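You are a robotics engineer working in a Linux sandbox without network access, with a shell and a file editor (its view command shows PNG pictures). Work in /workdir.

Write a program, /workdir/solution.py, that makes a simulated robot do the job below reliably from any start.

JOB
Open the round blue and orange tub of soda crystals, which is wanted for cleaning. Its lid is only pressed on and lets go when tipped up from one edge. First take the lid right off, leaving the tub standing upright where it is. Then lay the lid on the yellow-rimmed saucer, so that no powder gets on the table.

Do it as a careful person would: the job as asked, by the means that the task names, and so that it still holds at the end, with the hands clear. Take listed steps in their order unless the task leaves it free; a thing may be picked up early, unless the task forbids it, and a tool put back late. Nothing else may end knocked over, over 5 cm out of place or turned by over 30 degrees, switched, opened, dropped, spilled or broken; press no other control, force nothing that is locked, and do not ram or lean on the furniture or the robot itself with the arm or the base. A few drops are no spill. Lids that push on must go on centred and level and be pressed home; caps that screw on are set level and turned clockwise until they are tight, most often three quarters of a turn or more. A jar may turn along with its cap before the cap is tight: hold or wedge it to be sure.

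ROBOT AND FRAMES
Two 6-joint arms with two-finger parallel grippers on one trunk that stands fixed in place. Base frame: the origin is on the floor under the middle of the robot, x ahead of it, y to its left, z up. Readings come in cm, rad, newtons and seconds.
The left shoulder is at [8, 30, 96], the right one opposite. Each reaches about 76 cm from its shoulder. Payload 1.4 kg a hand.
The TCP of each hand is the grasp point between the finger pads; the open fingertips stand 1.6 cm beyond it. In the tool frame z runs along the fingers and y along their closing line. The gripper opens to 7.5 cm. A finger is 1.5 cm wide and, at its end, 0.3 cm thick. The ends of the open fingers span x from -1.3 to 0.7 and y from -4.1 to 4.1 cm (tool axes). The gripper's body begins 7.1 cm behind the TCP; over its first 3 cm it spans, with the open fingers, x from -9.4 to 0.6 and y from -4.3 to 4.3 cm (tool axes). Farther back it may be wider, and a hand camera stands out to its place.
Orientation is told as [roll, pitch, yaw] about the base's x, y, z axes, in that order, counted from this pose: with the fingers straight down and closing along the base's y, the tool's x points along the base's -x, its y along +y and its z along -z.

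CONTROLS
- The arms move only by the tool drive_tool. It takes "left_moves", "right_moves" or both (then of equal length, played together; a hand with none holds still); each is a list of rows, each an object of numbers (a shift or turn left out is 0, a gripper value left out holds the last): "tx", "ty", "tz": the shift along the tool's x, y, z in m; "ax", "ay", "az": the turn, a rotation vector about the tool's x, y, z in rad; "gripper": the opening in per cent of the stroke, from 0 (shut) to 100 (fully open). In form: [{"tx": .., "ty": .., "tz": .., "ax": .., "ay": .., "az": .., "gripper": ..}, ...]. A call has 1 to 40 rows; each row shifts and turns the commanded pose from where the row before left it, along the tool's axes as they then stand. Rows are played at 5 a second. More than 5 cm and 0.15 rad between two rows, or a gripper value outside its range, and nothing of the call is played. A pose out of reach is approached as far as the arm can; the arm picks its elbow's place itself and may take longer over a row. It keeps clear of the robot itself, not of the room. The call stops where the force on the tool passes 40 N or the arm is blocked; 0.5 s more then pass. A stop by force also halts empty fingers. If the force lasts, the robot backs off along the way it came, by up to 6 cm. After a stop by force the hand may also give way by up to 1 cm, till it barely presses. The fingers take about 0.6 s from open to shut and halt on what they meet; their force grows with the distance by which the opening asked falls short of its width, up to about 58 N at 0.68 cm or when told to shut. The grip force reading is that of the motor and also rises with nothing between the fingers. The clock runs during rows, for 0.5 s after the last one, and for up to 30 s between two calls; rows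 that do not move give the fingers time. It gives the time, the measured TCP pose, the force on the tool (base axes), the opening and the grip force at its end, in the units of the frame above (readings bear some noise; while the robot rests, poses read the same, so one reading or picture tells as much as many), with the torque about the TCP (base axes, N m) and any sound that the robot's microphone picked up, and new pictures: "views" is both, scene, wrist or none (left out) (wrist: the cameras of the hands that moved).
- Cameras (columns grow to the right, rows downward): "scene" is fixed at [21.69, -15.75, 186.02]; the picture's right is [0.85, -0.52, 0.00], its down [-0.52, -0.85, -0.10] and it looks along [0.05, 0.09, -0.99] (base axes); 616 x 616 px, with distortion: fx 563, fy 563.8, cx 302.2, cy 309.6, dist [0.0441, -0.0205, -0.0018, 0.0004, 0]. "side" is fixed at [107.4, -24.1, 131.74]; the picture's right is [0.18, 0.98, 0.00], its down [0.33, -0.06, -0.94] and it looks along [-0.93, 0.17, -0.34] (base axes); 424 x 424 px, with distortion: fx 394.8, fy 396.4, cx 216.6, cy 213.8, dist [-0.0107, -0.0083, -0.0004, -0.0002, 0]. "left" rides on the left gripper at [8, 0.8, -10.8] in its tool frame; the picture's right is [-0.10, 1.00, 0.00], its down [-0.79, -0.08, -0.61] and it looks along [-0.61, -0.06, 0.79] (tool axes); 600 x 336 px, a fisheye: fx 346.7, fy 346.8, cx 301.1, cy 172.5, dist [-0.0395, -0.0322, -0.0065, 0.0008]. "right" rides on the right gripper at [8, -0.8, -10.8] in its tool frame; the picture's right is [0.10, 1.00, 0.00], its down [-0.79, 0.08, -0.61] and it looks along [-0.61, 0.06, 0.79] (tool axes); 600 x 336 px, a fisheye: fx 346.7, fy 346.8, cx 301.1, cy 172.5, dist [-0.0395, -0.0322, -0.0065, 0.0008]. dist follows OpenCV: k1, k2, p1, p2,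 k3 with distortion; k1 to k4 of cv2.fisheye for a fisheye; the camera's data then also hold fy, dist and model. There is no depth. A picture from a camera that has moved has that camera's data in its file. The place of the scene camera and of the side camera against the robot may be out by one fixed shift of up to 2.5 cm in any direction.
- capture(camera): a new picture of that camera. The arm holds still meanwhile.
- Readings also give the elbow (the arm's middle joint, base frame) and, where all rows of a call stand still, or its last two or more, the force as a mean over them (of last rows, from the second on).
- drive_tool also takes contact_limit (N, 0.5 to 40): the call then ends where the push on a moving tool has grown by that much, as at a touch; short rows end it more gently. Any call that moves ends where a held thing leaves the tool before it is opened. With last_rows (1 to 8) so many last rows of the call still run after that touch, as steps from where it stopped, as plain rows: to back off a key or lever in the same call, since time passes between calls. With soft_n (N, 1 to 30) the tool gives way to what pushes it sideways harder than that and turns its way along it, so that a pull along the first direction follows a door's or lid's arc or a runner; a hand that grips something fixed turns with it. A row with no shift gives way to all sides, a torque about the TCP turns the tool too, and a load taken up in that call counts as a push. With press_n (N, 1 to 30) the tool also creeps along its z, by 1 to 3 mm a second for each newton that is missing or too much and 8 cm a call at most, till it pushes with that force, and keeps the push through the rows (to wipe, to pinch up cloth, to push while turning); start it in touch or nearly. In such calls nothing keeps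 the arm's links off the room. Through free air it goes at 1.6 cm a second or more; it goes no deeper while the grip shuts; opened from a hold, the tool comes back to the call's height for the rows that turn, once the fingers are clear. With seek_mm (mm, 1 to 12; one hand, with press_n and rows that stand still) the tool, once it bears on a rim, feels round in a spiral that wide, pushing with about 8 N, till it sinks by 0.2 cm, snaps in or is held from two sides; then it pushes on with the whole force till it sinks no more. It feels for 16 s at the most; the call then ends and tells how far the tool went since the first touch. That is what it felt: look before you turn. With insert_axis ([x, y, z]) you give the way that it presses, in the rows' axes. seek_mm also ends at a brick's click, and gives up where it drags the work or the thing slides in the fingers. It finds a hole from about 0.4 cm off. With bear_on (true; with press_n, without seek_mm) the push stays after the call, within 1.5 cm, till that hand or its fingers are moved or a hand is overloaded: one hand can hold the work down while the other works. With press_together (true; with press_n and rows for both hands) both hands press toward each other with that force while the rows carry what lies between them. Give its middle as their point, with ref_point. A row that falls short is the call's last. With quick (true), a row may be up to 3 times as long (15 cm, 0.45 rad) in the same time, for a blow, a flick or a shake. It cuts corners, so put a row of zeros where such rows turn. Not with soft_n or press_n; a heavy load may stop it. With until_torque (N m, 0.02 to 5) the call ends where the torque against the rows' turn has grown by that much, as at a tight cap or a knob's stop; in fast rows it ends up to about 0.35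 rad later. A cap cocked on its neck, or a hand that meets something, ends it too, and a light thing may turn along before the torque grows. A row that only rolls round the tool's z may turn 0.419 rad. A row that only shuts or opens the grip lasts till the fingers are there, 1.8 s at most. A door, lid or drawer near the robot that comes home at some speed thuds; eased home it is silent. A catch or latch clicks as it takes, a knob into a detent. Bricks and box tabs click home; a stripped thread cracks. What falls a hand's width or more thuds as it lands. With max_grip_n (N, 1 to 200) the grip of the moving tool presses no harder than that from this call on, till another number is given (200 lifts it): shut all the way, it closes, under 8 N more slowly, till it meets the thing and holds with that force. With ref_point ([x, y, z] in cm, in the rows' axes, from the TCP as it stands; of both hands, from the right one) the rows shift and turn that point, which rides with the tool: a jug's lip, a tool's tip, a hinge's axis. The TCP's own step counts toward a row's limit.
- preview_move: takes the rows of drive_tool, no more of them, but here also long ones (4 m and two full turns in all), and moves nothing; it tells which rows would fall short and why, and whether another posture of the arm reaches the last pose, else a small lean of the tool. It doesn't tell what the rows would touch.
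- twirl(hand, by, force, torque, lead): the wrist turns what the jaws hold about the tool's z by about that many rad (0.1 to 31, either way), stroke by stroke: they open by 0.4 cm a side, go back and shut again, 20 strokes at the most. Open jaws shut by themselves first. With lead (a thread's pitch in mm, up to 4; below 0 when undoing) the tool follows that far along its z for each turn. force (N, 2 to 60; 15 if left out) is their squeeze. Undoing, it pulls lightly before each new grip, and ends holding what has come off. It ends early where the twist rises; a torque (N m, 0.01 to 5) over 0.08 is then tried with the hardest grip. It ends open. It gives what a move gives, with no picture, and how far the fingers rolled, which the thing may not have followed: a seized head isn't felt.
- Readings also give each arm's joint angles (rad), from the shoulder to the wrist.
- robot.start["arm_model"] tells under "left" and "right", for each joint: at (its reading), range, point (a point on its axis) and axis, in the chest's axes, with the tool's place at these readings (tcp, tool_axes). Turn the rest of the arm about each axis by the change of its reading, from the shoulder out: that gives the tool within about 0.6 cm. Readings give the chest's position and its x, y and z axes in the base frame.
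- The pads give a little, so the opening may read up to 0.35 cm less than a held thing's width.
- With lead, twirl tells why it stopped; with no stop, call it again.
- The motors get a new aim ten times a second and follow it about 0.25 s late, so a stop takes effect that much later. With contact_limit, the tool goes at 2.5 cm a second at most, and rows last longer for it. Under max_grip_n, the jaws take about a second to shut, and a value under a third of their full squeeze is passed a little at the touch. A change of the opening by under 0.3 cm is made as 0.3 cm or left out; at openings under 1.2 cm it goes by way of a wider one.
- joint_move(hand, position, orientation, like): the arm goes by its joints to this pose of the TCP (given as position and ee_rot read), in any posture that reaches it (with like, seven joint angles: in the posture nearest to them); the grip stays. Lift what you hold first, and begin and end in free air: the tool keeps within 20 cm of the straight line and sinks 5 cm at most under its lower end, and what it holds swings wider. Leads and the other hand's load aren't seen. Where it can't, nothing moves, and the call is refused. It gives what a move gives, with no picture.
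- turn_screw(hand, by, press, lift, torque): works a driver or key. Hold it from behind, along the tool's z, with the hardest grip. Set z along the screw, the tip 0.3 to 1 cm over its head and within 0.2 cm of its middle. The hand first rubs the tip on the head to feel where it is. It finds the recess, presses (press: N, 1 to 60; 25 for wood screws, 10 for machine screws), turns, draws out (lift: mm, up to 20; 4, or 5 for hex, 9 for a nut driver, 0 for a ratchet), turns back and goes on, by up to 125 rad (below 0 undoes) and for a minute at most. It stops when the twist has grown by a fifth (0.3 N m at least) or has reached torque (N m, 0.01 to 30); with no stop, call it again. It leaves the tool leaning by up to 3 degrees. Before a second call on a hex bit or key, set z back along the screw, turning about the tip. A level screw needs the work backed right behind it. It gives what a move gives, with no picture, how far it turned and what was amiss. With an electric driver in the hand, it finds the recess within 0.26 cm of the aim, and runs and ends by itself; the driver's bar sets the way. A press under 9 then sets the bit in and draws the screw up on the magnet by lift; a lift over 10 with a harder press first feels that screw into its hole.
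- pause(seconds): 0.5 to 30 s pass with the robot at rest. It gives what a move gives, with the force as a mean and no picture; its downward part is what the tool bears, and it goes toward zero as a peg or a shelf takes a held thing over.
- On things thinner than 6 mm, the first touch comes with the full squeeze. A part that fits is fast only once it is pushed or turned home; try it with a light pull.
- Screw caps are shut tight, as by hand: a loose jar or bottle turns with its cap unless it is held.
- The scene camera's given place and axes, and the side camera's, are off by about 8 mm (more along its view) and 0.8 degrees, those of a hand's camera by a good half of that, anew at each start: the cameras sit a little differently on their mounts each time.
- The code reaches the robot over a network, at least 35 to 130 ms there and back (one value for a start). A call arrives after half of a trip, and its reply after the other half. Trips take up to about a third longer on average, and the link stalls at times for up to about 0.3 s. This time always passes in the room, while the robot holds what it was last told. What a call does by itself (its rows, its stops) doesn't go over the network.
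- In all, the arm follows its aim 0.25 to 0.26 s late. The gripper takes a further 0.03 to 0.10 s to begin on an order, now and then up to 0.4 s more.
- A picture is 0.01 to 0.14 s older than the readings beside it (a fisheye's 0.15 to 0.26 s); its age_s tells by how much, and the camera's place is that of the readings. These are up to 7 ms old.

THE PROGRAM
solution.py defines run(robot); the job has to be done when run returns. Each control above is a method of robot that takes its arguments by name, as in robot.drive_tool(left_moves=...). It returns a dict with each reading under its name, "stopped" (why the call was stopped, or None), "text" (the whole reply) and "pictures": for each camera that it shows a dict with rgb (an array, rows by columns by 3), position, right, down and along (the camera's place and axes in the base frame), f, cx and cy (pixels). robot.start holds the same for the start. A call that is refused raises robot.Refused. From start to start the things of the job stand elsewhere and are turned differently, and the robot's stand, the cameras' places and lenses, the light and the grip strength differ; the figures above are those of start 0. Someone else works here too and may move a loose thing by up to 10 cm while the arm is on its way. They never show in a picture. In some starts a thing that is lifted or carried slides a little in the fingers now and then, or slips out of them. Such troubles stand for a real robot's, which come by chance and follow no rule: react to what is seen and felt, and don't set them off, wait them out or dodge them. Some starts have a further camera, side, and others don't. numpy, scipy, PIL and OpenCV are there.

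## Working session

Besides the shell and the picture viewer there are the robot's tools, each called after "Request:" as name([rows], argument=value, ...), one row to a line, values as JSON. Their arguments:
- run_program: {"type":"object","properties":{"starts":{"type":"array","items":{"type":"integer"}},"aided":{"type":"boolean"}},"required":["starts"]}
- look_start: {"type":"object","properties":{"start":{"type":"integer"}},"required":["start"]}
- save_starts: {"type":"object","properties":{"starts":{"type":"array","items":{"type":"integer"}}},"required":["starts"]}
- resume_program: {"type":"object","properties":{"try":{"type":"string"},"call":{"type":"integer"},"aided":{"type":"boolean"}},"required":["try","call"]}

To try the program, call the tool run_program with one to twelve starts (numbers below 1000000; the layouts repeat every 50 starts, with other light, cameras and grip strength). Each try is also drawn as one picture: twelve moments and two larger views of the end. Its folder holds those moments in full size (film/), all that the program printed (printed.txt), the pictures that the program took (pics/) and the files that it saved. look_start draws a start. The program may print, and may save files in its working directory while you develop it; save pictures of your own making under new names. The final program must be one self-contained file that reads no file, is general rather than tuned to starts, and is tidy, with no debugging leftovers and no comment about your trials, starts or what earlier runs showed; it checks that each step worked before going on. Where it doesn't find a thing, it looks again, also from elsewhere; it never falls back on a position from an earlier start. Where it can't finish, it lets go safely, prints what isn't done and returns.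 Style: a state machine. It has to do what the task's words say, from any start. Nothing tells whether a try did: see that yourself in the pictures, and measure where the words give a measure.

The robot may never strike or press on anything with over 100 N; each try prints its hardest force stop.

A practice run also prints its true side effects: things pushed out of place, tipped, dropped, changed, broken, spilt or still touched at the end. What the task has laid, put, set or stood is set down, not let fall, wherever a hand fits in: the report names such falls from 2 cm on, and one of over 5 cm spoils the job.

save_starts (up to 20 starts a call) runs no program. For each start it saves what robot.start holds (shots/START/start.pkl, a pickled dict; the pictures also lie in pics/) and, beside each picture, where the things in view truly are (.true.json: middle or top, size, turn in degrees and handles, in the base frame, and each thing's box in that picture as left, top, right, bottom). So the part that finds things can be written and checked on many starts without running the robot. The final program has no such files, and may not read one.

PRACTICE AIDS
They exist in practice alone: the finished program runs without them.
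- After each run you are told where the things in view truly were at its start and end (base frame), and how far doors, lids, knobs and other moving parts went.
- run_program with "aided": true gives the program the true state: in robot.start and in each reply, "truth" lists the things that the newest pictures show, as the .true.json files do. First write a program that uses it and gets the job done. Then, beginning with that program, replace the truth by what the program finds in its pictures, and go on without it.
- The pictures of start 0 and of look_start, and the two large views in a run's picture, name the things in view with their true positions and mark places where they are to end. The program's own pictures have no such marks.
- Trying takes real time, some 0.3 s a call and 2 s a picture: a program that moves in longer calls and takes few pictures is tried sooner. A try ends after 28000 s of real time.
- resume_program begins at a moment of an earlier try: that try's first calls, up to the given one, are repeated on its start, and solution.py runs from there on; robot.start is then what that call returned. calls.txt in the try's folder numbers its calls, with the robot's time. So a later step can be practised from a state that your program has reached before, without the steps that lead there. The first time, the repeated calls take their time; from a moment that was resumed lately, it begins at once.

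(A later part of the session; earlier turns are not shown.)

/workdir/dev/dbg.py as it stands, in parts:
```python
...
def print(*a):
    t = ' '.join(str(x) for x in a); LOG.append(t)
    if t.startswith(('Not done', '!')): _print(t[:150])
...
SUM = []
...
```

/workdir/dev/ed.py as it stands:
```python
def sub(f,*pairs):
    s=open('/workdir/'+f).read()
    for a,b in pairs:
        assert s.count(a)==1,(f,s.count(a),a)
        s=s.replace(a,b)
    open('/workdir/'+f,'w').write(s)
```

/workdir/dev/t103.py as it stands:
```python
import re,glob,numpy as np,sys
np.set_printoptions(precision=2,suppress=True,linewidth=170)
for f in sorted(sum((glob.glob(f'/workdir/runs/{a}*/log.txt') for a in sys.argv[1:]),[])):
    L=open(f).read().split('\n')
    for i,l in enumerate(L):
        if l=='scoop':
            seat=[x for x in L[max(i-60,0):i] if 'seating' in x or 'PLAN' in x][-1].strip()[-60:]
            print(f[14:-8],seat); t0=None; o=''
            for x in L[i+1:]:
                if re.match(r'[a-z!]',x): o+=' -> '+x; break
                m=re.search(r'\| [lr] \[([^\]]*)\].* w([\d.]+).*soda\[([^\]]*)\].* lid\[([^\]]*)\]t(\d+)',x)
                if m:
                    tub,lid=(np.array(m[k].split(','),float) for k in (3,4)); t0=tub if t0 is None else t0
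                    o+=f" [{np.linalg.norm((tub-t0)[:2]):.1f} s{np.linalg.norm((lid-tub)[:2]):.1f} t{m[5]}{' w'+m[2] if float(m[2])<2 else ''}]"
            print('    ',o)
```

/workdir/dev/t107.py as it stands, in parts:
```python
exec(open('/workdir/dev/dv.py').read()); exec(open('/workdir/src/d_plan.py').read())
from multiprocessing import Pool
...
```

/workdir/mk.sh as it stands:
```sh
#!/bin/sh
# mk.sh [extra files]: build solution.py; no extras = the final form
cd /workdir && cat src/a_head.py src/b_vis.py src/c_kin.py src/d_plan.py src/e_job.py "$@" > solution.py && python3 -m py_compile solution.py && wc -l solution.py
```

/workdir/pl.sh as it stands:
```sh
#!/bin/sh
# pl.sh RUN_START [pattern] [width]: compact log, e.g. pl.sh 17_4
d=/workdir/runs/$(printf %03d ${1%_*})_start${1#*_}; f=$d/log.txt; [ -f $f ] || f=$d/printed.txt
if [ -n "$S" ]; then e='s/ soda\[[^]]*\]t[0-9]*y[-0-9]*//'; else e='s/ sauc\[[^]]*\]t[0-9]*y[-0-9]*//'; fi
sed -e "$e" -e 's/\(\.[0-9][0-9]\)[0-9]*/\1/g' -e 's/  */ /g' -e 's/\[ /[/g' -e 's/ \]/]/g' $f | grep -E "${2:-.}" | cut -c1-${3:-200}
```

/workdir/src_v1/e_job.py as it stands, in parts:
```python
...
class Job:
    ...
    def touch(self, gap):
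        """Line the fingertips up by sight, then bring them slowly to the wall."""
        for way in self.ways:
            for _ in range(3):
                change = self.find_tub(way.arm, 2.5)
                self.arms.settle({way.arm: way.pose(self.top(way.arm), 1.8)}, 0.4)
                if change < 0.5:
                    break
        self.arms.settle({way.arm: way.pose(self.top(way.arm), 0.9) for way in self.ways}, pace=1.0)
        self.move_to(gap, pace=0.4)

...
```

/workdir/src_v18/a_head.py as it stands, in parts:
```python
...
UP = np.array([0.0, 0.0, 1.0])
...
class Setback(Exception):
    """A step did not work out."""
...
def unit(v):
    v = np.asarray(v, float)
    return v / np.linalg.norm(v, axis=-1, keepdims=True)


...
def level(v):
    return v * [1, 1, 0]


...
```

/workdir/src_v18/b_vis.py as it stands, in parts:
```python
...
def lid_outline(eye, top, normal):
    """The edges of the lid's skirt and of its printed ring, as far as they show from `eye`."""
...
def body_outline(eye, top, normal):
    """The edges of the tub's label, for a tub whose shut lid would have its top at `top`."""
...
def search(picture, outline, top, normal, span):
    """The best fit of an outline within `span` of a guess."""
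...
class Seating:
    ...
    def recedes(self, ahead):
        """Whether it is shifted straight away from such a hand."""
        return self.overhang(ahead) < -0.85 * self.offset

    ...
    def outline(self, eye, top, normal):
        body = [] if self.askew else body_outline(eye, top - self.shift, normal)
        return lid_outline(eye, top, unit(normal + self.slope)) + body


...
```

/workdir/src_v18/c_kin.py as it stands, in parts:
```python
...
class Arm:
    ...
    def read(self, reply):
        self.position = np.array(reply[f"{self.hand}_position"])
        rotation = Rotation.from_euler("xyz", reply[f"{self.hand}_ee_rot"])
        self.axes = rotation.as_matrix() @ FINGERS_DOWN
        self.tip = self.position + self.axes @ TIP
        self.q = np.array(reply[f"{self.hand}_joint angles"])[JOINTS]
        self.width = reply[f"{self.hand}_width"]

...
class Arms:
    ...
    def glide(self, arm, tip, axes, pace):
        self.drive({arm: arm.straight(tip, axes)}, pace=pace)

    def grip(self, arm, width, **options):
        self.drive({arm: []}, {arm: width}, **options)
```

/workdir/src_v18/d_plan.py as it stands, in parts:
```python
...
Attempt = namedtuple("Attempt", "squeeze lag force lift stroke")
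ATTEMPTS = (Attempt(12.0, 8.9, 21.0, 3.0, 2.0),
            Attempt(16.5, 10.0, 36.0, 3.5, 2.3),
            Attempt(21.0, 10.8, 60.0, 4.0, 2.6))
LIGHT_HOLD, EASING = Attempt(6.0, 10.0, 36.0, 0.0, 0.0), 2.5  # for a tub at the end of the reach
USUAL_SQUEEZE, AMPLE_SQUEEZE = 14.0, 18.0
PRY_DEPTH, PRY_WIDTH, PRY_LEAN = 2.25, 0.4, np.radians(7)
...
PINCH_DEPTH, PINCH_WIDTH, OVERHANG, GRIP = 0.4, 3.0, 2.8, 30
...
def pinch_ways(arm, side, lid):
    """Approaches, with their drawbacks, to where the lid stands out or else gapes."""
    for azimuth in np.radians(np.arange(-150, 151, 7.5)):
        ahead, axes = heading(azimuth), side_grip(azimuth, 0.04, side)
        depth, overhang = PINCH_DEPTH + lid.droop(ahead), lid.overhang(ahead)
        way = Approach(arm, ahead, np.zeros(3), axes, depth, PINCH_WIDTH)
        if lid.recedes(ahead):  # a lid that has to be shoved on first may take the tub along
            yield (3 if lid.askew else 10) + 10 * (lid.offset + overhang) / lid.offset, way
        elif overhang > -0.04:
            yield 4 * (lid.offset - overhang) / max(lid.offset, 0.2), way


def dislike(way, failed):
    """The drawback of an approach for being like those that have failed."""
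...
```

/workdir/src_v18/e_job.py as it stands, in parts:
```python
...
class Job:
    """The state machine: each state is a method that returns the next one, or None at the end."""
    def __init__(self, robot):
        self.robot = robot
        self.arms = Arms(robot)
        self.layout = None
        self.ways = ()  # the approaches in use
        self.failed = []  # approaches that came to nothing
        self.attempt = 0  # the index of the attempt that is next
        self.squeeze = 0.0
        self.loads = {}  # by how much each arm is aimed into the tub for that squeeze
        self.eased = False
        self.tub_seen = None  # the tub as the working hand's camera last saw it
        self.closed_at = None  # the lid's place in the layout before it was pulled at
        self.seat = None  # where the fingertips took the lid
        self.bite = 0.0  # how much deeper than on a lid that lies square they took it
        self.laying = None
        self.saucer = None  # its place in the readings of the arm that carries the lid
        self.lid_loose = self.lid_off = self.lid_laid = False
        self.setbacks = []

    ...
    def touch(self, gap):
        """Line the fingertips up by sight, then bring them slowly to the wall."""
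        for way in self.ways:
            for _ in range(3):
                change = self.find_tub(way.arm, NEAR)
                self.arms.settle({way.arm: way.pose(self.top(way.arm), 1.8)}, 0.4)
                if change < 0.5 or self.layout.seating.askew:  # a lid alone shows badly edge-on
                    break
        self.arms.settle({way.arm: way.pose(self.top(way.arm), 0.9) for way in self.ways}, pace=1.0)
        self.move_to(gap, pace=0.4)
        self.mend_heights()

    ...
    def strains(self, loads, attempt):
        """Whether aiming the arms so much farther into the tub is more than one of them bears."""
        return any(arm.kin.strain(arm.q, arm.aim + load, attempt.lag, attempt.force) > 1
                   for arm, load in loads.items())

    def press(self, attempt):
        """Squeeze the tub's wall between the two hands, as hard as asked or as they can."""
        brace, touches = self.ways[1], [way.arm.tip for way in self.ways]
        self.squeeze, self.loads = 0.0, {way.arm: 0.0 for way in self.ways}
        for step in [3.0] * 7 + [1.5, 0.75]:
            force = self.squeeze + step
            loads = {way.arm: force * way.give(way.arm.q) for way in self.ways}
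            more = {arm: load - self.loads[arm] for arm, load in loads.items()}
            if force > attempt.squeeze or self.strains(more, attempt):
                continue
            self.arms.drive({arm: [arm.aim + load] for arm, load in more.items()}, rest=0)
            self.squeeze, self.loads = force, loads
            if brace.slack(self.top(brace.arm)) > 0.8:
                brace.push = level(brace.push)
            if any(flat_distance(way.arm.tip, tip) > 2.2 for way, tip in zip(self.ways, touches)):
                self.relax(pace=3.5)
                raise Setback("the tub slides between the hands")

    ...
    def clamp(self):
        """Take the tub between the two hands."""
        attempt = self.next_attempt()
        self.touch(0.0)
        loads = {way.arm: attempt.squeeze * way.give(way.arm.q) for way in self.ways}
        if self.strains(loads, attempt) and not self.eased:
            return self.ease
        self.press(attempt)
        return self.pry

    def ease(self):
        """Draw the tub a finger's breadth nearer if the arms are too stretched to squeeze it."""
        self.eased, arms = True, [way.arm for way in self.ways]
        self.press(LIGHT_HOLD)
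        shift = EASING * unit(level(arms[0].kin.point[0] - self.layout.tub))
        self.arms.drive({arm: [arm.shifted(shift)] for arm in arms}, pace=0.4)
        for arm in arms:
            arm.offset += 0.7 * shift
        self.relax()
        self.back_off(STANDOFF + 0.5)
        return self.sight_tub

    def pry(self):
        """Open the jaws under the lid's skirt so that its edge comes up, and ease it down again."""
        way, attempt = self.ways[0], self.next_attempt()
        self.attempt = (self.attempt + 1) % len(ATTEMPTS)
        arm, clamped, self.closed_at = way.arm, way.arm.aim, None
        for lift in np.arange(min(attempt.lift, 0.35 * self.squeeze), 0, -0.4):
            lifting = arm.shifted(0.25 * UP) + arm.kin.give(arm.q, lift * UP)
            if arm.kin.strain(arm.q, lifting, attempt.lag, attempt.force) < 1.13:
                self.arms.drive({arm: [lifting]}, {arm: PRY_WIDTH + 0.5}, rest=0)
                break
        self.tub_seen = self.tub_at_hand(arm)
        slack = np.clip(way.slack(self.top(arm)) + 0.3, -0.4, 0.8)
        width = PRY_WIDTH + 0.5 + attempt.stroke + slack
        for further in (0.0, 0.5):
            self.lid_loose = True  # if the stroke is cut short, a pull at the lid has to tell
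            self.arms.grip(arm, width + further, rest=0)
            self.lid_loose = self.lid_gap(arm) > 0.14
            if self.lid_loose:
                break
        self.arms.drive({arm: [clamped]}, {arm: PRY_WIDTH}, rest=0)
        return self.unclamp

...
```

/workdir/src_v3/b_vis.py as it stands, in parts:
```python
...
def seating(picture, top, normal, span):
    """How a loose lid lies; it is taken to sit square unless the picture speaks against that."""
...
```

```bash
cd /workdir; python3 - <<'E'
exec(open('/workdir/dev/ed.py').read())
sub('src/b_vis.py',('''        body = [] if self.askew else body_outline(eye, top - self.shift, normal)
        return lid_outline(eye, top, unit(normal + self.slope)) + body
''','''        lid = lid_outline(eye, top, unit(normal + self.slope))
        return lid + body_outline(eye, top - self.shift, normal)
'''))
sub('src/e_job.py',('''                if change < 0.5 or self.layout.seating.askew:  # a lid alone shows badly edge-on
''','''                if change < 0.5:
'''),
('''        self.eased = False
        self.tub_seen''','''        self.stood_at = None  # the tub's place in the readings when the hands first came to it
        self.eased = False  # whether it has been drawn nearer for the attempt that is next
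        self.tub_seen'''),
('''        if self.strains(loads, attempt) and not self.eased:
            return self.ease
''','''        if self.strains(loads, attempt) and not self.eased and self.drawn() < EASED_ENOUGH:
            return self.ease
'''),
('''        shift = EASING * unit(level(arms[0].kin.point[0] - self.layout.tub))
''','''        shift = EASING * self.nearer()
'''),
('''        self.attempt = (self.attempt + 1) % len(ATTEMPTS)
''','''        self.attempt, self.eased = (self.attempt + 1) % len(ATTEMPTS), False
'''),
('''    def press(self, attempt):
''','''    def nearer(self):
        """The way from the tub to the prying arm's shoulder."""
        return unit(level(self.ways[0].arm.kin.point[0] - self.layout.tub))

    def drawn(self):
        """How much nearer the tub stands than when the hands first came to it."""
        top = np.mean([self.top(arm) for arm in self.arms.both], axis=0)
        if self.stood_at is None:
            self.stood_at = top
        return (top - self.stood_at) @ self.nearer()

    def press(self, attempt):
'''))
sub('src/d_plan.py',('''LIGHT_HOLD, EASING = Attempt(6.0, 10.0, 36.0, 0.0, 0.0), 2.5  # for a tub at the end of the reach
''','''# A tub at the end of the reach is drawn nearer: the hold, the pull, and how near is near enough.
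LIGHT_HOLD, EASING, EASED_ENOUGH = Attempt(6.0, 10.0, 36.0, 0.0, 0.0), 2.5, 1.5
'''))
E
grep -n "stood_at\|drawn()" src/e_job.py
```

```text
17:        self.stood_at = None  # the tub's place in the readings when the hands first came to it
118:        if self.stood_at is None:
119:            self.stood_at = top
120:        return (top - self.stood_at) @ self.nearer()
240:        if self.strains(loads, attempt) and not self.eased and self.drawn() < EASED_ENOUGH:
```

```bash
cd /workdir; python3 - <<'E'
exec(open('/workdir/dev/ed.py').read())
sub('src/e_job.py',
('''        self.stood_at = None  # the tub's place in the readings when the hands first came to it
''','''        self.places = []  # the tub's place in the readings each time that the hands came to it
'''),
('''    def drawn(self):
        """How much nearer the tub stands than when the hands first came to it."""
        top = np.mean([self.top(arm) for arm in self.arms.both], axis=0)
        if self.stood_at is None:
            self.stood_at = top
        return (top - self.stood_at) @ self.nearer()

''',''),
('''        self.touch(0.0)
        loads =''','''        self.touch(0.0)
        self.places.append(np.mean([self.top(arm) for arm in self.arms.both], axis=0))
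        drawn = (self.places[-1] - self.places[0]) @ self.nearer()
        loads ='''),
('self.drawn() < EASED_ENOUGH','drawn < EASED_ENOUGH'))
E
cat > dev/f_v19.py <<'E'

# injection. start//50%4: 0 = the first two pries are duds (no stroke); 1, 2 = lid let go 1.0 / 1.8 cm farther, natural planner; 3 = none
import os, re
_V = int(re.search(r'start(\d+)', os.getcwd())[1]) // 50 % 4; _c = []
_n0 = Job.nearer
def nearer(s):
    v = _n0(s); print('   DRAWN', round(float((s.places[-1] - s.places[0]) @ v), 2)); return v
Job.nearer = nearer
if _V == 0:
    SUM.append('dud'); _na = Job.next_attempt
    def next_attempt(s):
        a = _na(s)
        return a._replace(stroke=-0.6) if sum(x.startswith('Q') for x in SUM) < 2 else a
    Job.next_attempt = next_attempt
elif _V < 3:
    _D = (0, 1.0, 1.8)[_V]; SUM.append(f'D{_D}'); _draw = Job.draw
    def draw(s):
        if _c: return _draw(s)
        _c.append(1); way = s.ways[0]; arm = way.arm
        for tip in (s.seat + 3.0 * UP, s.seat + 3.0 * UP + _D * way.ahead): s.arms.glide(arm, tip, way.axes, 0.7)
        s.arms.grip(arm, 2.6); s.arms.glide(arm, arm.tip - 3.5 * way.ahead, way.axes, 3.5); s.arms.grip(arm, 0.0)
        print('   INJECT drop'); raise Setback('injected slip')
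    Job.draw = draw
E
./mk.sh dev/dbg.py dev/f_v19.py; python3 -c "
for s in (6003,6002,6021,6203,6058,6108,6308,6060,6115,6074,6146,6133): print(s, s%50, s//50%4)"
```

```text
1677 solution.py
6003 3 0
6002 2 0
6021 21 0
6203 3 0
6058 8 1
6108 8 2
6308 8 2
6060 10 1
6115 15 2
6074 24 1
6146 46 2
6133 33 2
```

Request:
run_program(starts=[6003,6002,6021,6203,6058,6108,6308,6060,6115,6074,6146,6133], aided=true)

```text
start 6003: the program ran to its end; ended at 214 s after 174 calls; force stops 0; side effects: none; picture: runs/073_start6003/film.png
truly, at the start (base frame, cm): soda crystals tub middle [68.9, -20.8, 94.0], turned -126.0 degrees; lid middle [68.9, -20.8, 99.2], turned -126.0 degrees; saucer middle [64.4, -1.7, 89.5], turned -156.0 degrees; round stool seat middle [14.0, -61.0, 64.3], turned to -0.0 degrees (shut -1350.0, open 4050.0)
truly, at the end (base frame, cm): soda crystals tub middle [68.8, -19.0, 94.0], turned -123.0 degrees; lid middle [63.2, -1.7, 90.7], turned -85.0 degrees; saucer middle [64.5, -1.7, 89.5], turned -155.0 degrees
truly, parts that move: round stool seat turns from -1350 (shut) to 4050 (open) degrees: -0 at the start, -0 to -0 on the way, -0 at the end
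! pry: stopped in row 1 (left hand): the arm was blocked (hand on s
! dud E Q9- E Q12- lid off 1.3 z90.7 t6 n174

start 6002: the program ran to its end; ended at 373 s after 272 calls; force stops 0; side effects: none; picture: runs/073_start6002/film.png
truly, at the start (base frame, cm): soda crystals tub middle [67.5, -23.2, 94.0], turned -27.0 degrees; lid middle [67.5, -23.2, 99.2], turned -27.0 degrees; saucer middle [58.6, -0.1, 89.5], turned 140.0 degrees; round stool seat middle [14.0, -61.0, 64.3], turned to -0.0 degrees (shut -1350.0, open 4050.0)
truly, at the end (base frame, cm): soda crystals tub middle [66.3, -21.3, 94.0], turned -34.0 degrees; lid middle [58.1, -0.8, 90.8], turned 16.0 degrees; saucer middle [59.2, 0.1, 89.5], turned 140.0 degrees
truly, parts that move: round stool seat turns from -1350 (shut) to 4050 (open) degrees: -0 at the start, -0 to -0 on the way, -0 at the end
! pry: stopped in row 2 (left hand): the arm was blocked (hand on s
! clamp: stopped in row 1 (left hand): the arm was blocked (hand on s
! unclamp: the lid does not let go
! pry: stopped in row 1 (left hand): the arm was blocked (hand on s
! dud E E Q11- Q11- E lid off 1.4 z90.8 t7 n272

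start 6021: the program ran to its end; ended at 267 s after 206 calls; force stops 0; side effects: none; picture: runs/073_start6021/film.png
truly, at the start (base frame, cm): soda crystals tub middle [72.1, -10.9, 94.0], turned -17.0 degrees; lid middle [72.1, -10.9, 99.2], turned -17.0 degrees; saucer middle [54.4, -0.5, 89.5], turned -26.0 degrees; ramekin middle [80.0, -40.4, 90.9], turned -90.0 degrees; round stool seat middle [24.0, -61.0, 64.3], turned to -0.0 degrees (shut -1350.0, open 4050.0)
truly, at the end (base frame, cm): soda crystals tub middle [71.1, -10.2, 94.0], turned -26.0 degrees; lid middle [55.7, -0.7, 90.8], turned 49.0 degrees; saucer middle [54.5, -0.3, 89.5], turned -22.0 degrees
truly, parts that move: round stool seat turns from -1350 (shut) to 4050 (open) degrees: -0 at the start, -0 to -0 on the way, -0 at the end
! pry: stopped in row 2 (left hand): the arm was blocked (hand on s
! dud E Q10- E Q13- Q11+ lid off 1.3 z90.8 t7 n206

start 6203: the program ran to its end; ended at 289 s after 228 calls; force stops 0; side effects: none; picture: runs/073_start6203/film.png
truly, at the start (base frame, cm): soda crystals tub middle [68.9, -20.8, 94.0], turned -126.0 degrees; lid middle [68.9, -20.8, 99.2], turned -126.0 degrees; saucer middle [64.4, -1.7, 89.5], turned -156.0 degrees; round stool seat middle [14.0, -61.0, 64.3], turned to -0.0 degrees (shut -1350.0, open 4050.0)
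truly, at the end (base frame, cm): soda crystals tub middle [68.6, -19.3, 94.0], turned -120.0 degrees; lid middle [63.3, -1.0, 90.7], turned -124.0 degrees; saucer middle [64.3, -1.8, 89.5], turned -154.0 degrees
truly, parts that move: round stool seat turns from -1350 (shut) to 4050 (open) degrees: -0 at the start, -0 to -0 on the way, -0 at the end
! clamp: stopped in row 1 (left hand): the arm was blocked (hand on s
! dud E Q11- E Q12- Q12+ lid off 1.3 z90.7 t5 n228

start 6058: the program ran to its end; ended at 172 s after 106 calls; force stops 0; side effects: none; picture: runs/073_start6058/film.png
truly, at the start (base frame, cm): soda crystals tub middle [52.5, -17.9, 94.0], turned -50.0 degrees; lid middle [52.5, -17.9, 99.2], turned -50.0 degrees; saucer middle [38.8, 21.9, 89.5], turned -80.0 degrees; monitor power button middle [40.8, -76.6, 103.6], slid to -0.0 (shut 0.0, open 0.2); round stool seat middle [9.0, -51.0, 64.3], turned to -0.0 degrees (shut -1350.0, open 4050.0)
truly, at the end (base frame, cm): soda crystals tub middle [54.5, -16.8, 94.0], turned -49.0 degrees; lid middle [38.1, 21.2, 90.8], turned -26.0 degrees; saucer middle [39.0, 22.2, 89.5], turned -80.0 degrees; monitor power button middle [40.8, -76.6, 103.6], slid to -0.0 (shut 0.0, open 0.2); ramekin middle [65.0, -32.8, 90.9], turned -90.0 degrees
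truly, parts that move: monitor power button slides from 0 (shut) to 2 (open) mm: -0 at the start, -0 to -0 on the way, -0 at the end; round stool seat turns from -1350 (shut) to 4050 (open) degrees: -0 at the start, -0 to -0 on the way, -0 at the end
! draw: injected slip
! D1.0 Q12+ lid off 1.3 z90.8 t7 n106

start 6108: the program ran to its end; ended at 176 s after 109 calls; force stops 0; side effects: none; picture: runs/073_start6108/film.png
truly, at the start (base frame, cm): soda crystals tub middle [52.5, -17.9, 94.0], turned -50.0 degrees; lid middle [52.5, -17.9, 99.2], turned -50.0 degrees; saucer middle [38.8, 21.9, 89.5], turned -80.0 degrees; monitor power button middle [40.8, -76.6, 103.6], slid to -0.0 (shut 0.0, open 0.2); round stool seat middle [9.0, -51.0, 64.3], turned to -0.0 degrees (shut -1350.0, open 4050.0)
truly, at the end (base frame, cm): soda crystals tub middle [55.5, -17.8, 94.0], turned -49.0 degrees; lid middle [39.5, 23.3, 90.7], turned 9.0 degrees; saucer middle [39.3, 22.4, 89.5], turned -80.0 degrees; monitor power button middle [40.8, -76.6, 103.6], slid to -0.0 (shut 0.0, open 0.2); ramekin middle [65.0, -32.8, 90.9], turned -90.0 degrees
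truly, parts that move: monitor power button slides from 0 (shut) to 2 (open) mm: -0 at the start, -0 to -0 on the way, -0 at the end; round stool seat turns from -1350 (shut) to 4050 (open) degrees: -0 at the start, -0 to -0 on the way, -0 at the end
! draw: injected slip
! D1.8 Q12+ lid off 0.9 z90.7 t6 n109

start 6308: the program ran to its end; ended at 162 s after 110 calls; force stops 0; side effects: none; picture: runs/073_start6308/film.png
truly, at the start (base frame, cm): soda crystals tub middle [52.5, -17.9, 94.0], turned -50.0 degrees; lid middle [52.5, -17.9, 99.2], turned -50.0 degrees; saucer middle [38.8, 21.9, 89.5], turned -80.0 degrees; monitor power button middle [40.8, -76.6, 103.6], slid to -0.0 (shut 0.0, open 0.2); round stool seat middle [9.0, -51.0, 64.3], turned to -0.0 degrees (shut -1350.0, open 4050.0)
truly, at the end (base frame, cm): soda crystals tub middle [54.8, -16.7, 94.0], turned -55.0 degrees; lid middle [39.1, 23.5, 90.7], turned -12.0 degrees; saucer middle [39.2, 22.4, 89.5], turned -80.0 degrees; monitor power button middle [40.8, -76.6, 103.6], slid to -0.0 (shut 0.0, open 0.2); ramekin middle [65.0, -32.8, 90.9], turned -90.0 degrees
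truly, parts that move: monitor power button slides from 0 (shut) to 2 (open) mm: -0 at the start, -0 to -0 on the way, -0 at the end; round stool seat turns from -1350 (shut) to 4050 (open) degrees: -0 at the start, -0 to -0 on the way, -0 at the end
! draw: injected slip
! D1.8 Q12+ lid off 1.1 z90.7 t6 n110

start 6060: the program ran to its end; ended at 160 s after 108 calls; force stops 0; side effects: none; picture: runs/073_start6060/film.png
truly, at the start (base frame, cm): soda crystals tub middle [61.1, -14.2, 94.0], turned -15.0 degrees; lid middle [61.1, -14.2, 99.2], turned -15.0 degrees; saucer middle [43.6, 3.0, 89.5], turned -17.0 degrees; monitor power button middle [40.8, -86.6, 103.6], slid to -0.0 (shut 0.0, open 0.2); ramekin middle [65.0, -43.9, 90.9], turned -90.0 degrees; round stool seat middle [9.0, -61.0, 64.3], turned to -0.0 degrees (shut -1350.0, open 4050.0)
truly, at the end (base frame, cm): soda crystals tub middle [62.2, -14.3, 94.0], turned -14.0 degrees; lid middle [42.7, 2.7, 90.8], turned -18.0 degrees; saucer middle [43.9, 3.4, 89.5], turned -16.0 degrees; ramekin middle [65.0, -43.9, 90.9], turned -90.0 degrees; monitor power button middle [40.8, -86.6, 103.6], slid to -0.0 (shut 0.0, open 0.2)
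truly, parts that move: monitor power button slides from 0 (shut) to 2 (open) mm: -0 at the start, -0 to -0 on the way, -0 at the end; round stool seat turns from -1350 (shut) to 4050 (open) degrees: -0 at the start, -0 to -0 on the way, -0 at the end
! draw: injected slip
! D1.0 Q12+ lid off 1.4 z90.8 t8 n108

start 6115: the program ran to its end; ended at 179 s after 125 calls; force stops 0; side effects: none; picture: runs/073_start6115/film.png
truly, at the start (base frame, cm): soda crystals tub middle [51.9, -14.4, 94.0], turned -44.0 degrees; lid middle [51.9, -14.4, 99.2], turned -44.0 degrees; saucer middle [50.5, 18.7, 89.5], turned -173.0 degrees; round stool seat middle [14.0, -56.0, 64.3], turned to -0.0 degrees (shut -1350.0, open 4050.0); ramekin middle [70.0, -33.5, 90.9], turned -90.0 degrees
truly, at the end (base frame, cm): soda crystals tub middle [52.9, -14.3, 94.0], turned -46.0 degrees; lid middle [49.4, 17.5, 90.8], turned -20.0 degrees; saucer middle [50.3, 18.5, 89.5], turned -174.0 degrees; ramekin middle [70.0, -33.5, 90.9], turned -90.0 degrees
truly, parts that move: round stool seat turns from -1350 (shut) to 4050 (open) degrees: -0 at the start, -0 to -0 on the way, -0 at the end
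! pry: stopped in row 1 (left hand): the arm was blocked (hand on s
! draw: injected slip
! D1.8 Q12- lid off 1.3 z90.8 t7 n125

start 6074: the program ran to its end; ended at 163 s after 106 calls; force stops 0; side effects: none; picture: runs/073_start6074/film.png
truly, at the start (base frame, cm): soda crystals tub middle [38.2, -17.1, 94.0], turned 178.0 degrees; lid middle [38.2, -17.1, 99.2], turned 178.0 degrees; saucer middle [52.4, 11.8, 89.5], turned -11.0 degrees; ramekin middle [58.2, -42.0, 90.9], turned -90.0 degrees; monitor power button middle [40.8, -81.6, 103.6], slid to -0.0 (shut 0.0, open 0.2); round stool seat middle [9.0, -56.0, 64.3], turned to -0.0 degrees (shut -1350.0, open 4050.0)
truly, at the end (base frame, cm): soda crystals tub middle [38.5, -19.2, 94.0], turned 176.0 degrees; lid middle [53.9, 12.5, 90.8], turned -76.0 degrees; saucer middle [52.7, 11.9, 89.5], turned -8.0 degrees; ramekin middle [58.2, -42.0, 90.9], turned -90.0 degrees
truly, parts that move: monitor power button slides from 0 (shut) to 2 (open) mm: -0 at the start, -0 to -0 on the way, -0 at the end; round stool seat turns from -1350 (shut) to 4050 (open) degrees: -0 at the start, -0 to -0 on the way, -0 at the end
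! draw: injected slip
! D1.0 Q12+ lid off 1.3 z90.8 t7 n106

start 6146: the program ran to its end; ended at 175 s after 115 calls; force stops 0; side effects: none; picture: runs/073_start6146/film.png
truly, at the start (base frame, cm): soda crystals tub middle [63.2, -12.0, 94.0], turned 133.0 degrees; lid middle [63.2, -12.0, 99.2], turned 133.0 degrees; saucer middle [40.6, 16.3, 89.5], turned -59.0 degrees; monitor power button middle [40.8, -81.6, 103.6], slid to -0.0 (shut 0.0, open 0.2); round stool seat middle [9.0, -56.0, 64.3], turned to -0.0 degrees (shut -1350.0, open 4050.0)
truly, at the end (base frame, cm): soda crystals tub middle [64.9, -12.3, 94.0], turned 130.0 degrees; lid middle [39.8, 15.2, 90.8], turned -149.0 degrees; saucer middle [40.4, 16.5, 89.5], turned -61.0 degrees; monitor power button middle [40.8, -81.6, 103.6], slid to -0.0 (shut 0.0, open 0.2); ramekin middle [65.0, -32.8, 90.9], turned -90.0 degrees
truly, parts that move: monitor power button slides from 0 (shut) to 2 (open) mm: -0 at the start, -0 to -0 on the way, -0 at the end; round stool seat turns from -1350 (shut) to 4050 (open) degrees: -0 at the start, -0 to -0 on the way, -0 at the end
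! draw: injected slip
! D1.8 Q12+ lid off 1.4 z90.8 t7 n115

start 6133: the program ran to its end; ended at 167 s after 113 calls; force stops 0; side effects: none; picture: runs/073_start6133/film.png
truly, at the start (base frame, cm): soda crystals tub middle [40.3, -11.7, 94.0], turned 162.0 degrees; lid middle [40.3, -11.7, 99.2], turned 162.0 degrees; saucer middle [38.7, 10.9, 89.5], turned 66.0 degrees; ramekin middle [52.1, -42.0, 90.9], turned -90.0 degrees; monitor power button middle [40.8, -81.6, 103.6], slid to -0.0 (shut 0.0, open 0.2); round stool seat middle [9.0, -56.0, 64.3], turned to -0.0 degrees (shut -1350.0, open 4050.0)
truly, at the end (base frame, cm): soda crystals tub middle [41.4, -11.1, 94.0], turned 159.0 degrees; lid middle [37.4, 11.7, 90.8], turned 180.0 degrees; saucer middle [38.7, 10.8, 89.5], turned 62.0 degrees; ramekin middle [52.1, -42.0, 90.9], turned -90.0 degrees; monitor power button middle [40.8, -81.6, 103.6], slid to -0.0 (shut 0.0, open 0.2)
truly, parts that move: monitor power button slides from 0 (shut) to 2 (open) mm: -0 at the start, -0 to -0 on the way, -0 at the end; round stool seat turns from -1350 (shut) to 4050 (open) degrees: -0 at the start, -0 to -0 on the way, -0 at the end
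! draw: injected slip
! scoop: the tub and its lid are not where they were
! D1.8 Q12+ lid off 1.6 z90.8 t8 n113
```

```bash
cd /workdir; python3 dev/t103.py 073 2>&1 | cut -c1-220; for s in 6003 6002 6021 6203; do echo $s $(./pl.sh 73_$s 'DRAWN' | awk '{print $2}'); done; ./pl.sh 73_6133 '' 190 | awk '/INJECT/{f=1} f' | head -42
```

```text
073_start6058 in 30 hd 30 dip 2 s1.00 off[0.25 1.61 0.55] [1.2  1.2  0.38]
      [0.0 s0.9 t6] [0.0 s1.3 t6] [0.0 s1.3 t6] [0.0 s2.6 t8] [0.0 s2.7 t8] [1.7 s2.7 t8] [1.7 s2.8 t2 w0.87] -> draw
073_start6074 d -98 dip 2 s1.00 off[-1.32 -0.89  0.14] [ 0.   -1.65  0.38]
      [0.0 s1.2 t7] [0.0 s1.2 t7] [0.0 s1.5 t7] [0.0 s1.6 t7] [1.4 s1.6 t7] [1.4 s1.7 t8 w0.90] -> draw
073_start6108 hd 7 dip 2 s-1.00 off[-0.64  1.31  0.28] [ 3.13 -0.24  0.38]
      [0.0 s2.2 t7] [0.3 s2.3 t7] [0.3 s2.3 t7] [0.3 s2.3 t7] [0.3 s2.5 t8] [0.3 s3.0 t8] [0.3 s3.1 t8] [0.8 s3.6 t11] [0.8 s3.6 t11 w0.84] -> draw
073_start6115  7 hd 7 dip 2 s-1.00 off[-0.93  1.48  1.  ] [1.44 0.   0.38]
      [0.0 s1.1 t7] [0.0 s1.1 t7] [0.0 s2.3 t7] [0.0 s2.5 t8] [0.5 s2.6 t8] [0.5 s2.8 t10 w0.89] -> draw
073_start6133 60 hd 60 dip 2 s1.00 off[ 0.42 -0.61  0.16] [1.44 2.17 0.38]
      [0.0 s2.1 t7] [0.0 s2.1 t7] -> ! scoop: the tub and its lid are not where they were
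073_start6146 hd -7 dip 2 s1.00 off[-0.64 -0.15  2.52] [ 2.41 -0.96  0.38]
      [0.0 s1.9 t7] [0.0 s2.0 t7] [0.0 s2.0 t7] [0.0 s2.0 t7] [0.0 s2.0 t7] [0.0 s2.5 t8] [0.0 s2.7 t8] [0.2 s2.9 t10] [0.3 s2.9 t11 w0.88] -> draw
073_start6308 23 hd 23 dip 2 s1.00 off[ 2.38 -1.71  0.81] [2.17 1.44 0.38]
      [0.0 s2.1 t7] [0.0 s2.1 t7] [0.0 s2.1 t7] [0.0 s2.1 t7] [0.0 s2.1 t7] [0.0 s2.2 t7] [0.0 s2.3 t7] [0.0 s2.7 t8] [0.0 s2.8 t8] [0.5 s3.1 t10] [0.6 s3.3 t11 w0.88] -> draw
6003 0.0 0.0 1.64 1.45 1.45 2.72 2.42
6002 0.0 0.0 1.46 1.04 1.04 2.16 1.92 1.56 1.41 1.41 2.61
6021 0.0 0.0 1.42 1.1 1.1 2.47 2.17 1.88
6203 0.0 0.0 1.21 0.92 0.92 2.46 2.24 2.02
 INJECT drop
! draw: injected slip
recover
 #54 t74 | r [38.1 -17.08 101.72] e[-0.06 -0.01 0.05] w2.99 F[2 0 -1] m0.13 soda[40.8,-11.2,94.0]t0y161 lid[41.8,-9.5,99.6]t7y163
 #55 t76 | r [38.09 -17.03 98.58] e[0.01 0.01 0.19] w2.99 F[0 0 2] m0.14 soda[40.8,-11.2,94.0]t0y161 lid[41.8,-9.5,99.6]t7y163
 #56 t78 | r [36.37 -20.58 98.85] e[0.28 0. 0.01] w2.99 F[4 0 -2] m0.00 soda[40.8,-11.2,94.0]t0y161 lid[41.8,-9.5,99.6]t7y163
survey
 #57 t83 | l [33.84 29.8 106.9] e[0.04 -0.08 -0.13] w0.31 F[2 0 0] m0.18 | r [28.55 -46.15 106.99] e[0.11 0.24 -0.04] w2.99 F[-2 1 -4] m0.19 soda[40.8,-11.2,94.0]t0y161 lid[41.8,-9.5,99.6]t7
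 #60 cap scene soda[40.8,-11.2,94.0]t0y161 lid[41.8,-9.5,99.6]t7y163
 discs [(array([38.8, 12.2]), 6.75, 1.4, 14), (array([43.8, -8.5]), 6.12, 1.34, 59)]
sight_lid
 PLAN [42.95 -8.09 98.36] [39.81 12.85 89.16] right in 60 hd 60 dip 2 s1.00 off[0.29 -0.84 0.8] [1.44 2.17 0.38]
 #61 t90 | r [34.27 -18.17 110.54] e[0.15 -0.22 -0.01] w7.51 F[3 -2 0] m0.16 soda[40.8,-11.2,94.0]t0y161 lid[41.8,-9.5,99.6]t7y163
 #62 cap right soda[40.8,-11.2,94.0]t0y161 lid[41.8,-9.5,99.6]t7y163
 fit tub [43.49 -8.43 98.83] d[-0.2 0.07 0.08] n[-0.56 -1.29] 290 0.85
 locate [43.38 -8.69 98.52]
 PLAN [42.95 -8.09 98.36] [39.81 12.85 89.16] right in 60 hd 60 dip 2 s1.00 off[0.42 -0.61 0.16] [1.44 2.17 0.38]
 #63 t92 | r [34.14 -17.82 110.16] e[-0.11 -0.12 0.24] w5.10 F[3 -2 2] m0.16 soda[40.8,-11.2,94.0]t0y161 lid[41.8,-9.5,99.6]t7y163
 #64 cap right soda[40.8,-11.2,94.0]t0y161 lid[41.8,-9.5,99.6]t7y163
 fit tub [43.71 -8.49 98.9] d[-0.42 -0.44 0.37] n[-0.7 -1.24] 286 0.83
 locate [43.57 -8.73 98.58]
 #65 t95 | r [39.34 -15.73 98.96] e[-0.34 -0.12 0.02] w2.99 F[-4 -1 2] m0.19 soda[40.9,-11.2,94.0]t0y161 lid[41.8,-9.5,99.6]t7y163
pinch
scoop
 #66 cap right soda[40.9,-11.2,94.0]t0y161 lid[41.8,-9.5,99.6]t7y163
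 fit tub [43.56 -8.59 99.41] d[-0.01 0.14 0.62] n[-0.42 -1.09] 130 0.80
 fit tub [43.55 -8.59 99.41] d[-0.32 0.04 0.12] n[-0.44 -1.11] 129 0.79
 fit tub [43.55 -8.59 99.41] d[1.16 2.1 -0.27] n[-0.43 -1.09] 130 0.80
 fit tub [43.56 -8.58 99.4] d[-0.33 -1.95 -0.28] n[-0.39 -1.07] 128 0.79
 locate [43.56 -8.58 99.24]
 #67 t97 | r [39.99 -14.83 101.57] e[-0.1 -0.06 -0.26] w2.99 F[0 0 -1] m0.25 soda[41.3,-10.7,94.0]t0y162 lid[42.3,-8.9,99.6]t7y163
 #68 t98 | r [39.87 -15.01 100.9] e[-0.07 0.11 0.44] w2.99 F[1 0 2] m0.26 soda[41.3,-10.7,94.0]t0y162 lid[42.3,-8.9,99.6]t7y163
 #69 cap right soda[41.3,-10.7,94.0]t0y162 lid[42.3,-8.9,99.6]t7y163
 fit tub [44.62 -7.36 98.55] d[1.05 1.19 -0.84] n[3.9 1.51] 108 0.63
 fit tub [44.61 -7.37 98.56] d[0.95 0.77 -0.91] n[3.85 1.51] 108 0.63
 fit tub [41.32 -8.64 102.3] d[-1.33 -0.48 0.58] n[-4.73 -1.7] 31 0.41
 fit tub [43.67 -7.78 99.16] d[2.24 1.4 -0.36] n[-0.69 -0.89] 97 0.65
 locate None
! scoop: the tub and its lid are not where they were
recover
 #70 t100 | r [39.87 -15.01 100.89] e[-0.07 0.11 0.43] w2.99 F[-1 0 2] m0.26 soda[41.3,-10.7,94.0]t0y162 lid[42.3,-8.9,99.6]t7y163
 #71 t102 | r [37.94 -18.01 101.02] e[-0.09 0.09 -0.56] w2.99 F[0 2 -3] m0.17 soda[41.3,-10.7,94.0]t0y162 lid[42.3,-8.9,99.6]t7y163
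```

```bash
cd /workdir; ./pl.sh 73_6108 '' 190 | awk '/INJECT/{f=1} f' | grep -v 'discs\|locate' | head -40
```

```text
 INJECT drop
! draw: injected slip
recover
 #55 t80 | r [46.65 -17.05 101.72] e[0.22 0.03 -0.26] w3.00 F[2 1 -2] m0.47 soda[53.5,-18.0,94.0]t0y-52 lid[55.6,-18.1,99.6]t7y-53
 #56 t82 | r [46.69 -17.12 99.07] e[0.08 -0. 0.38] w3.00 F[0 1 3] m0.41 soda[53.5,-18.0,94.0]t0y-52 lid[55.6,-18.1,99.6]t7y-53
 #57 t84 | r [42.66 -16.65 99.17] e[0.28 0.07 -0.27] w3.00 F[3 2 -2] m0.38 soda[53.5,-18.0,94.0]t0y-52 lid[55.6,-18.1,99.6]t7y-53
survey
 #58 t90 | l [33.92 30.03 106.9] e[0.12 -0.04 -0.1] w0.48 F[2 -1 2] m0.19 | r [28.47 -46.53 106.99] e[0.04 -0.08 -0.02] w3.00 F[-1 2 -3] m0.20 soda[53.5,-18.0,94.0]t0y-52 lid[55.6,-18.1,99.6
 #61 cap scene soda[53.5,-18.0,94.0]t0y-52 lid[55.6,-18.1,99.6]t7y-53
sight_lid
 PLAN [57.36 -18.81 98.26] [39.21 22.28 89.06] right in 7 hd 7 dip 2 s-1.00 off[-0.81 0.57 1.31] [3.13 -0.24 0.38]
 #62 t98 | r [44.5 -22.29 110.94] e[0.13 -0.02 -0.03] w7.48 F[4 1 1] m0.50 soda[53.5,-18.0,94.0]t0y-52 lid[55.6,-18.1,99.6]t7y-53
 #63 cap right soda[53.5,-18.0,94.0]t0y-52 lid[55.6,-18.1,99.6]t7y-53
 fit tub [57.28 -17.68 99.02] d[-0.89 -0.31 0.12] n[-2.57 0.91] 262 0.76
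 fit tub [57.27 -17.68 99.02] d[2.22 1.01 -1.22] n[-2.57 0.88] 263 0.76
 fit tub [57.26 -17.68 99.03] d[4.36 1.41 -2.46] n[-2.55 0.84] 267 0.77
 fit tub [60.28 -14.71 97.07] d[-0.37 -0.08 -0.85] n[-5.05 -1.1] 183 0.57
 PLAN [57.36 -18.81 98.26] [39.21 22.28 89.06] right in 7 hd 7 dip 2 s-1.00 off[-0.64 1.31 0.28] [3.13 -0.24 0.38]
 #64 t102 | r [44.51 -21.54 110.25] e[-0.04 -0.01 0.29] w2.96 F[0 -2 4] m0.43 soda[53.5,-18.0,94.0]t0y-52 lid[55.6,-18.1,99.6]t7y-53
 #65 cap right soda[53.5,-18.0,94.0]t0y-52 lid[55.6,-18.1,99.6]t7y-53
 fit tub [56.68 -17.93 99.49] d[-0.42 -0.07 -0.07] n[-1.54 0.26] 283 0.80
 fit tub [60.56 -14.72 97.32] d[-1.4 -1.57 0.73] n[-4.78 -1.32] 179 0.53
 fit tub [62.21 -15.86 96.71] d[-1.07 -0.22 0.35] n[-5.61 0.1] 173 0.52
 fit tub [59.93 -15.25 97.7] d[-0.64 -0.29 -0.06] n[-4.66 -0.45] 184 0.55
 #66 t107 | r [48.32 -18.92 99.58] e[-0.12 -0.14 -0.06] w2.96 F[-2 -2 2] m0.27 soda[53.5,-18.0,94.0]t0y-52 lid[55.6,-18.1,99.6]t7y-53
pinch
scoop
 #67 cap right soda[53.5,-18.0,94.0]t0y-52 lid[55.6,-18.1,99.6]t7y-53
 fit tub [57.34 -17.84 99.6] d[0.94 0.04 0.2] n[-0.54 0.73] 109 0.74
 fit tub [57.33 -17.85 99.6] d[0.38 0.32 -0.25] n[-0.6 0.71] 110 0.74
 fit tub [57.33 -17.85 99.6] d[2.86 0.81 -0.46] n[-0.6 0.72] 109 0.74
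 fit tub [55.81 -16.72 100.15] d[-0.99 -1.24 0.29] n[-4.42 -1.57] 63 0.40
 #68 t109 | r [49.66 -18.97 100.26] e[-0.48 -0.15 -1.7] w3.00 F[-4 0 -3] m0.55 soda[54.3,-17.9,94.0]t0y-50 lid[56.5,-18.0,99.6]t7y-51
 #69 t110 | r [49.92 -18.98 101.12] e[-0.43 -0.17 -1.28] w2.96 F[-4 -2 0] m0.55 soda[54.6,-17.9,94.0]t0y-49 lid[56.9,-17.9,99.6]t7y-51
 #70 t111 | r [50.15 -18.7 101.86] e[-0.29 -0.02 -0.54] w2.96 F[-3 -2 -2] m0.55 soda[54.6,-17.9,94.0]t0y-49 lid[56.9,-17.9,99.6]t7y-51
 #71 cap right soda[54.6,-17.9,94.0]t0y-49 lid[56.9,-17.9,99.6]t7y-51
 fit tub [58.34 -18.08 99.54] d[0.99 -0.21 -0.05] n[-1.39 0.19] 119 0.80
 fit tub [58.34 -18.08 99.54] d[0.35 0.08 -0.37] n[-1.42 0.2] 117 0.78
 fit tub [58.34 -18.08 99.54] d[2.52 0.92 -1.08] n[-1.39 0.18] 118 0.79
 fit tub [59.15 -17.2 98.7] d[0.42 1.06 1.15] n[1.4 3.95] 76 0.58
```

```bash
cd /workdir; for s in 6058 6074 6115; do ./pl.sh 73_$s '' 170 | awk '/^scoop/{f=1} /^draw/{if(f)exit} f' | grep -v 'discs' | awk '!/fit tub/ || !p; {p=/fit tub/}' ; done
```

```text
scoop
 #66 cap right soda[53.0,-17.6,94.0]t0y-49 lid[53.6,-16.9,99.6]t6y-52
 fit tub [55.26 -16.29 99.81] d[0.4 0.79 0.51] n[-0.88 1.1] 84 0.67
 locate [55.26 -16.29 99.79]
 #67 t111 | r [48.99 -19.73 101.81] e[-0.04 0.15 -0.51] w3.05 F[-1 -1 -2] m0.62 soda[53.0,-17.6,94.0]t0y-49 lid[53.6,-16.9,99.6]t6y-52
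 #68 cap right soda[53.0,-17.6,94.0]t0y-49 lid[53.6,-16.9,99.6]t6y-52
 fit tub [55.15 -16.27 99.68] d[-0.15 0.06 -0.14] n[-0.71 1.17] 96 0.69
 locate [55.12 -16.23 99.67]
 #69 t113 | r [49.64 -19.31 101.24] e[-0.12 0.06 0.04] w3.05 F[-3 0 1] m0.64 soda[53.0,-17.6,94.0]t0y-49 lid[53.9,-16.6,99.6]t6y-50
 #70 t114 | r [49.62 -19.42 101.42] e[0.28 0.13 -0.31] w3.05 F[0 0 -1] m0.64 soda[53.0,-17.6,94.0]t0y-49 lid[53.9,-16.6,99.6]t6y-50
 #71 t116 | r [50.66 -18.76 101.43] e[-0.27 0.01 -0.05] w3.05 F[-6 -2 0] m0.65 soda[53.0,-17.6,94.0]t0y-49 lid[54.6,-15.6,99.6]t8y-45
 #72 t118 | r [50.63 -18.95 100.71] e[0.24 0.08 1.3] w3.02 F[0 0 4] m0.65 soda[53.0,-17.6,94.0]t0y-49 lid[54.7,-15.5,99.6]t8y-45
 #73 t120 | r [52.25 -17.95 100.67] e[-0.19 0.01 1.37] w3.02 F[-5 -2 2] m0.63 soda[54.5,-16.8,94.0]t0y-49 lid[56.2,-14.7,99.6]t8y-45
 #74 t122 | r [52.39 -17.99 99.67] e[-0.05 -0.01 0.42] w0.87 F[-1 -1 2] m0.63 soda[54.5,-16.8,94.0]t0y-49 lid[56.3,-14.6,99.8]t2y-46
scoop
 #68 cap left soda[38.3,-17.7,94.0]t0y176 lid[38.2,-18.9,99.7]t7y176
 fit tub [37.61 -19.54 101.07] d[0.42 -0.21 0.43] n[-0.24 2.08] 126 0.86
 locate [37.61 -19.55 100.76]
 #69 t105 | l [38.49 -12.39 102.5] e[-0.02 0.12 -0.71] w2.99 F[1 0 -3] m0.18 soda[38.3,-17.7,94.0]t0y176 lid[38.2,-18.9,99.7]t7y176
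 #70 cap left soda[38.3,-17.7,94.0]t0y176 lid[38.2,-18.9,99.7]t7y176
 fit tub [37.63 -19.64 101.11] d[0.01 -0.04 0.09] n[-0.87 2.37] 135 0.88
 locate [37.6 -19.58 100.83]
 #71 t106 | l [38.54 -13.28 102.6] e[-0.12 0.2 0.15] w2.99 F[-2 2 1] m0.20 soda[38.3,-17.7,94.0]t0y176 lid[38.2,-18.9,99.7]t7y176
 #72 t108 | l [38.07 -14.38 102.36] e[-0.29 0.32 -0.03] w2.99 F[-3 3 0] m0.21 soda[38.3,-17.7,94.0]t0y176 lid[38.2,-19.2,99.7]t7y177
 #73 t110 | l [38.26 -14.23 102.15] e[0.1 -0.23 2.09] w2.97 F[0 -1 5] m0.21 soda[38.3,-17.7,94.0]t0y176 lid[38.2,-19.3,99.6]t7y176
 #74 t112 | l [38.23 -16.01 102.2] e[0.21 0.27 2.07] w2.97 F[-2 5 1] m0.22 soda[38.5,-19.1,94.0]t0y177 lid[38.4,-20.7,99.6]t7y177
 #75 t114 | l [38.09 -16.17 101.49] e[0.07 0.11 1.38] w0.90 F[-2 3 1] m0.23 soda[38.5,-19.1,94.0]t0y177 lid[38.3,-20.8,99.7]t8y177
scoop
 #90 cap right soda[52.2,-14.4,94.0]t0y-45 lid[53.3,-14.3,99.7]t7y-42
 fit tub [54.19 -14.56 99.66] d[-0.29 0.05 0.5] n[-0.16 -0.74] 138 0.87
 locate [54.19 -14.56 99.62]
 #91 t124 | r [46.84 -15.59 101.53] e[-0.23 -0.04 -0.61] w2.98 F[0 1 -3] m0.54 soda[52.2,-14.4,94.0]t0y-45 lid[53.3,-14.3,99.7]t7y-42
 #92 cap right soda[52.2,-14.4,94.0]t0y-45 lid[53.3,-14.3,99.7]t7y-42
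 fit tub [54.16 -14.55 99.66] d[-0.03 -0.02 0.] n[-0.5 0.06] 116 0.79
 locate [54.15 -14.55 99.6]
 #93 t126 | r [47.84 -15.5 101.28] e[-0.29 -0.23 -0.37] w2.98 F[-4 -2 0] m0.57 soda[52.2,-14.4,94.0]t0y-45 lid[53.3,-14.3,99.7]t7y-42
 #94 t127 | r [49.26 -15.23 101.49] e[-0.32 -0.17 -0.2] w2.98 F[-4 -1 2] m0.59 soda[52.2,-14.4,94.0]t0y-45 lid[54.5,-14.4,99.6]t7y-44
 #95 t129 | r [49.13 -15.16 100.64] e[0.2 0.04 1.11] w2.96 F[1 1 4] m0.58 soda[52.2,-14.4,94.0]t0y-45 lid[54.7,-14.4,99.6]t8y-45
 #96 t131 | r [50.98 -14.82 100.7] e[-0.13 0.12 1.38] w2.96 F[-5 -1 2] m0.57 soda[52.7,-14.3,94.0]t0y-46 lid[55.3,-14.3,99.6]t8y-45
 #97 t133 | r [51.08 -14.87 100.04] e[-0.03 0.07 0.75] w0.89 F[-2 0 0] m0.57 soda[52.7,-14.3,94.0]t0y-46 lid[55.5,-14.3,99.7]t10y-45
```

```bash
cd /workdir; python3 - <<'E'
exec(open('/workdir/dev/ed.py').read())
sub('src/d_plan.py',
('''        if lid.recedes(ahead):  # a lid that has to be shoved on first may take the tub along
            yield (3 if lid.askew else 10) + 10 * (lid.offset + overhang) / lid.offset, way
''','''        if lid.recedes(ahead):
            aslant = 10 * (lid.offset + overhang) / lid.offset
            if lid.askew:  # the lower finger comes in above the tub's rim
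                yield 3 + aslant, replace(way, depth=depth - PINCH_WIDTH / 2)
            else:  # a lid that has to be shoved on first may take the tub along
                yield 10 + aslant, way
'''))
s=open('/workdir/dev/f_v19.py').read()
s=s.replace("elif _V < 3:","else:").replace("(0, 1.0, 1.8)[_V]","(0, 1.0, 1.8, 2.8)[_V]").replace("3 = none","3 = 2.8 cm")
open('/workdir/dev/f_v19.py','w').write(s)
E
./mk.sh dev/dbg.py dev/f_v19.py; python3 -c "
for s in (6108,6158,6133,6174,6105,6161,6119,6077,6131,6187,6140,6094): print(s, s%50, s//50%4,end='; ')"
```

```text
1681 solution.py
6108 8 2; 6158 8 3; 6133 33 2; 6174 24 3; 6105 5 2; 6161 11 3; 6119 19 2; 6077 27 1; 6131 31 2; 6187 37 3; 6140 40 2; 6094 44 1; 
```

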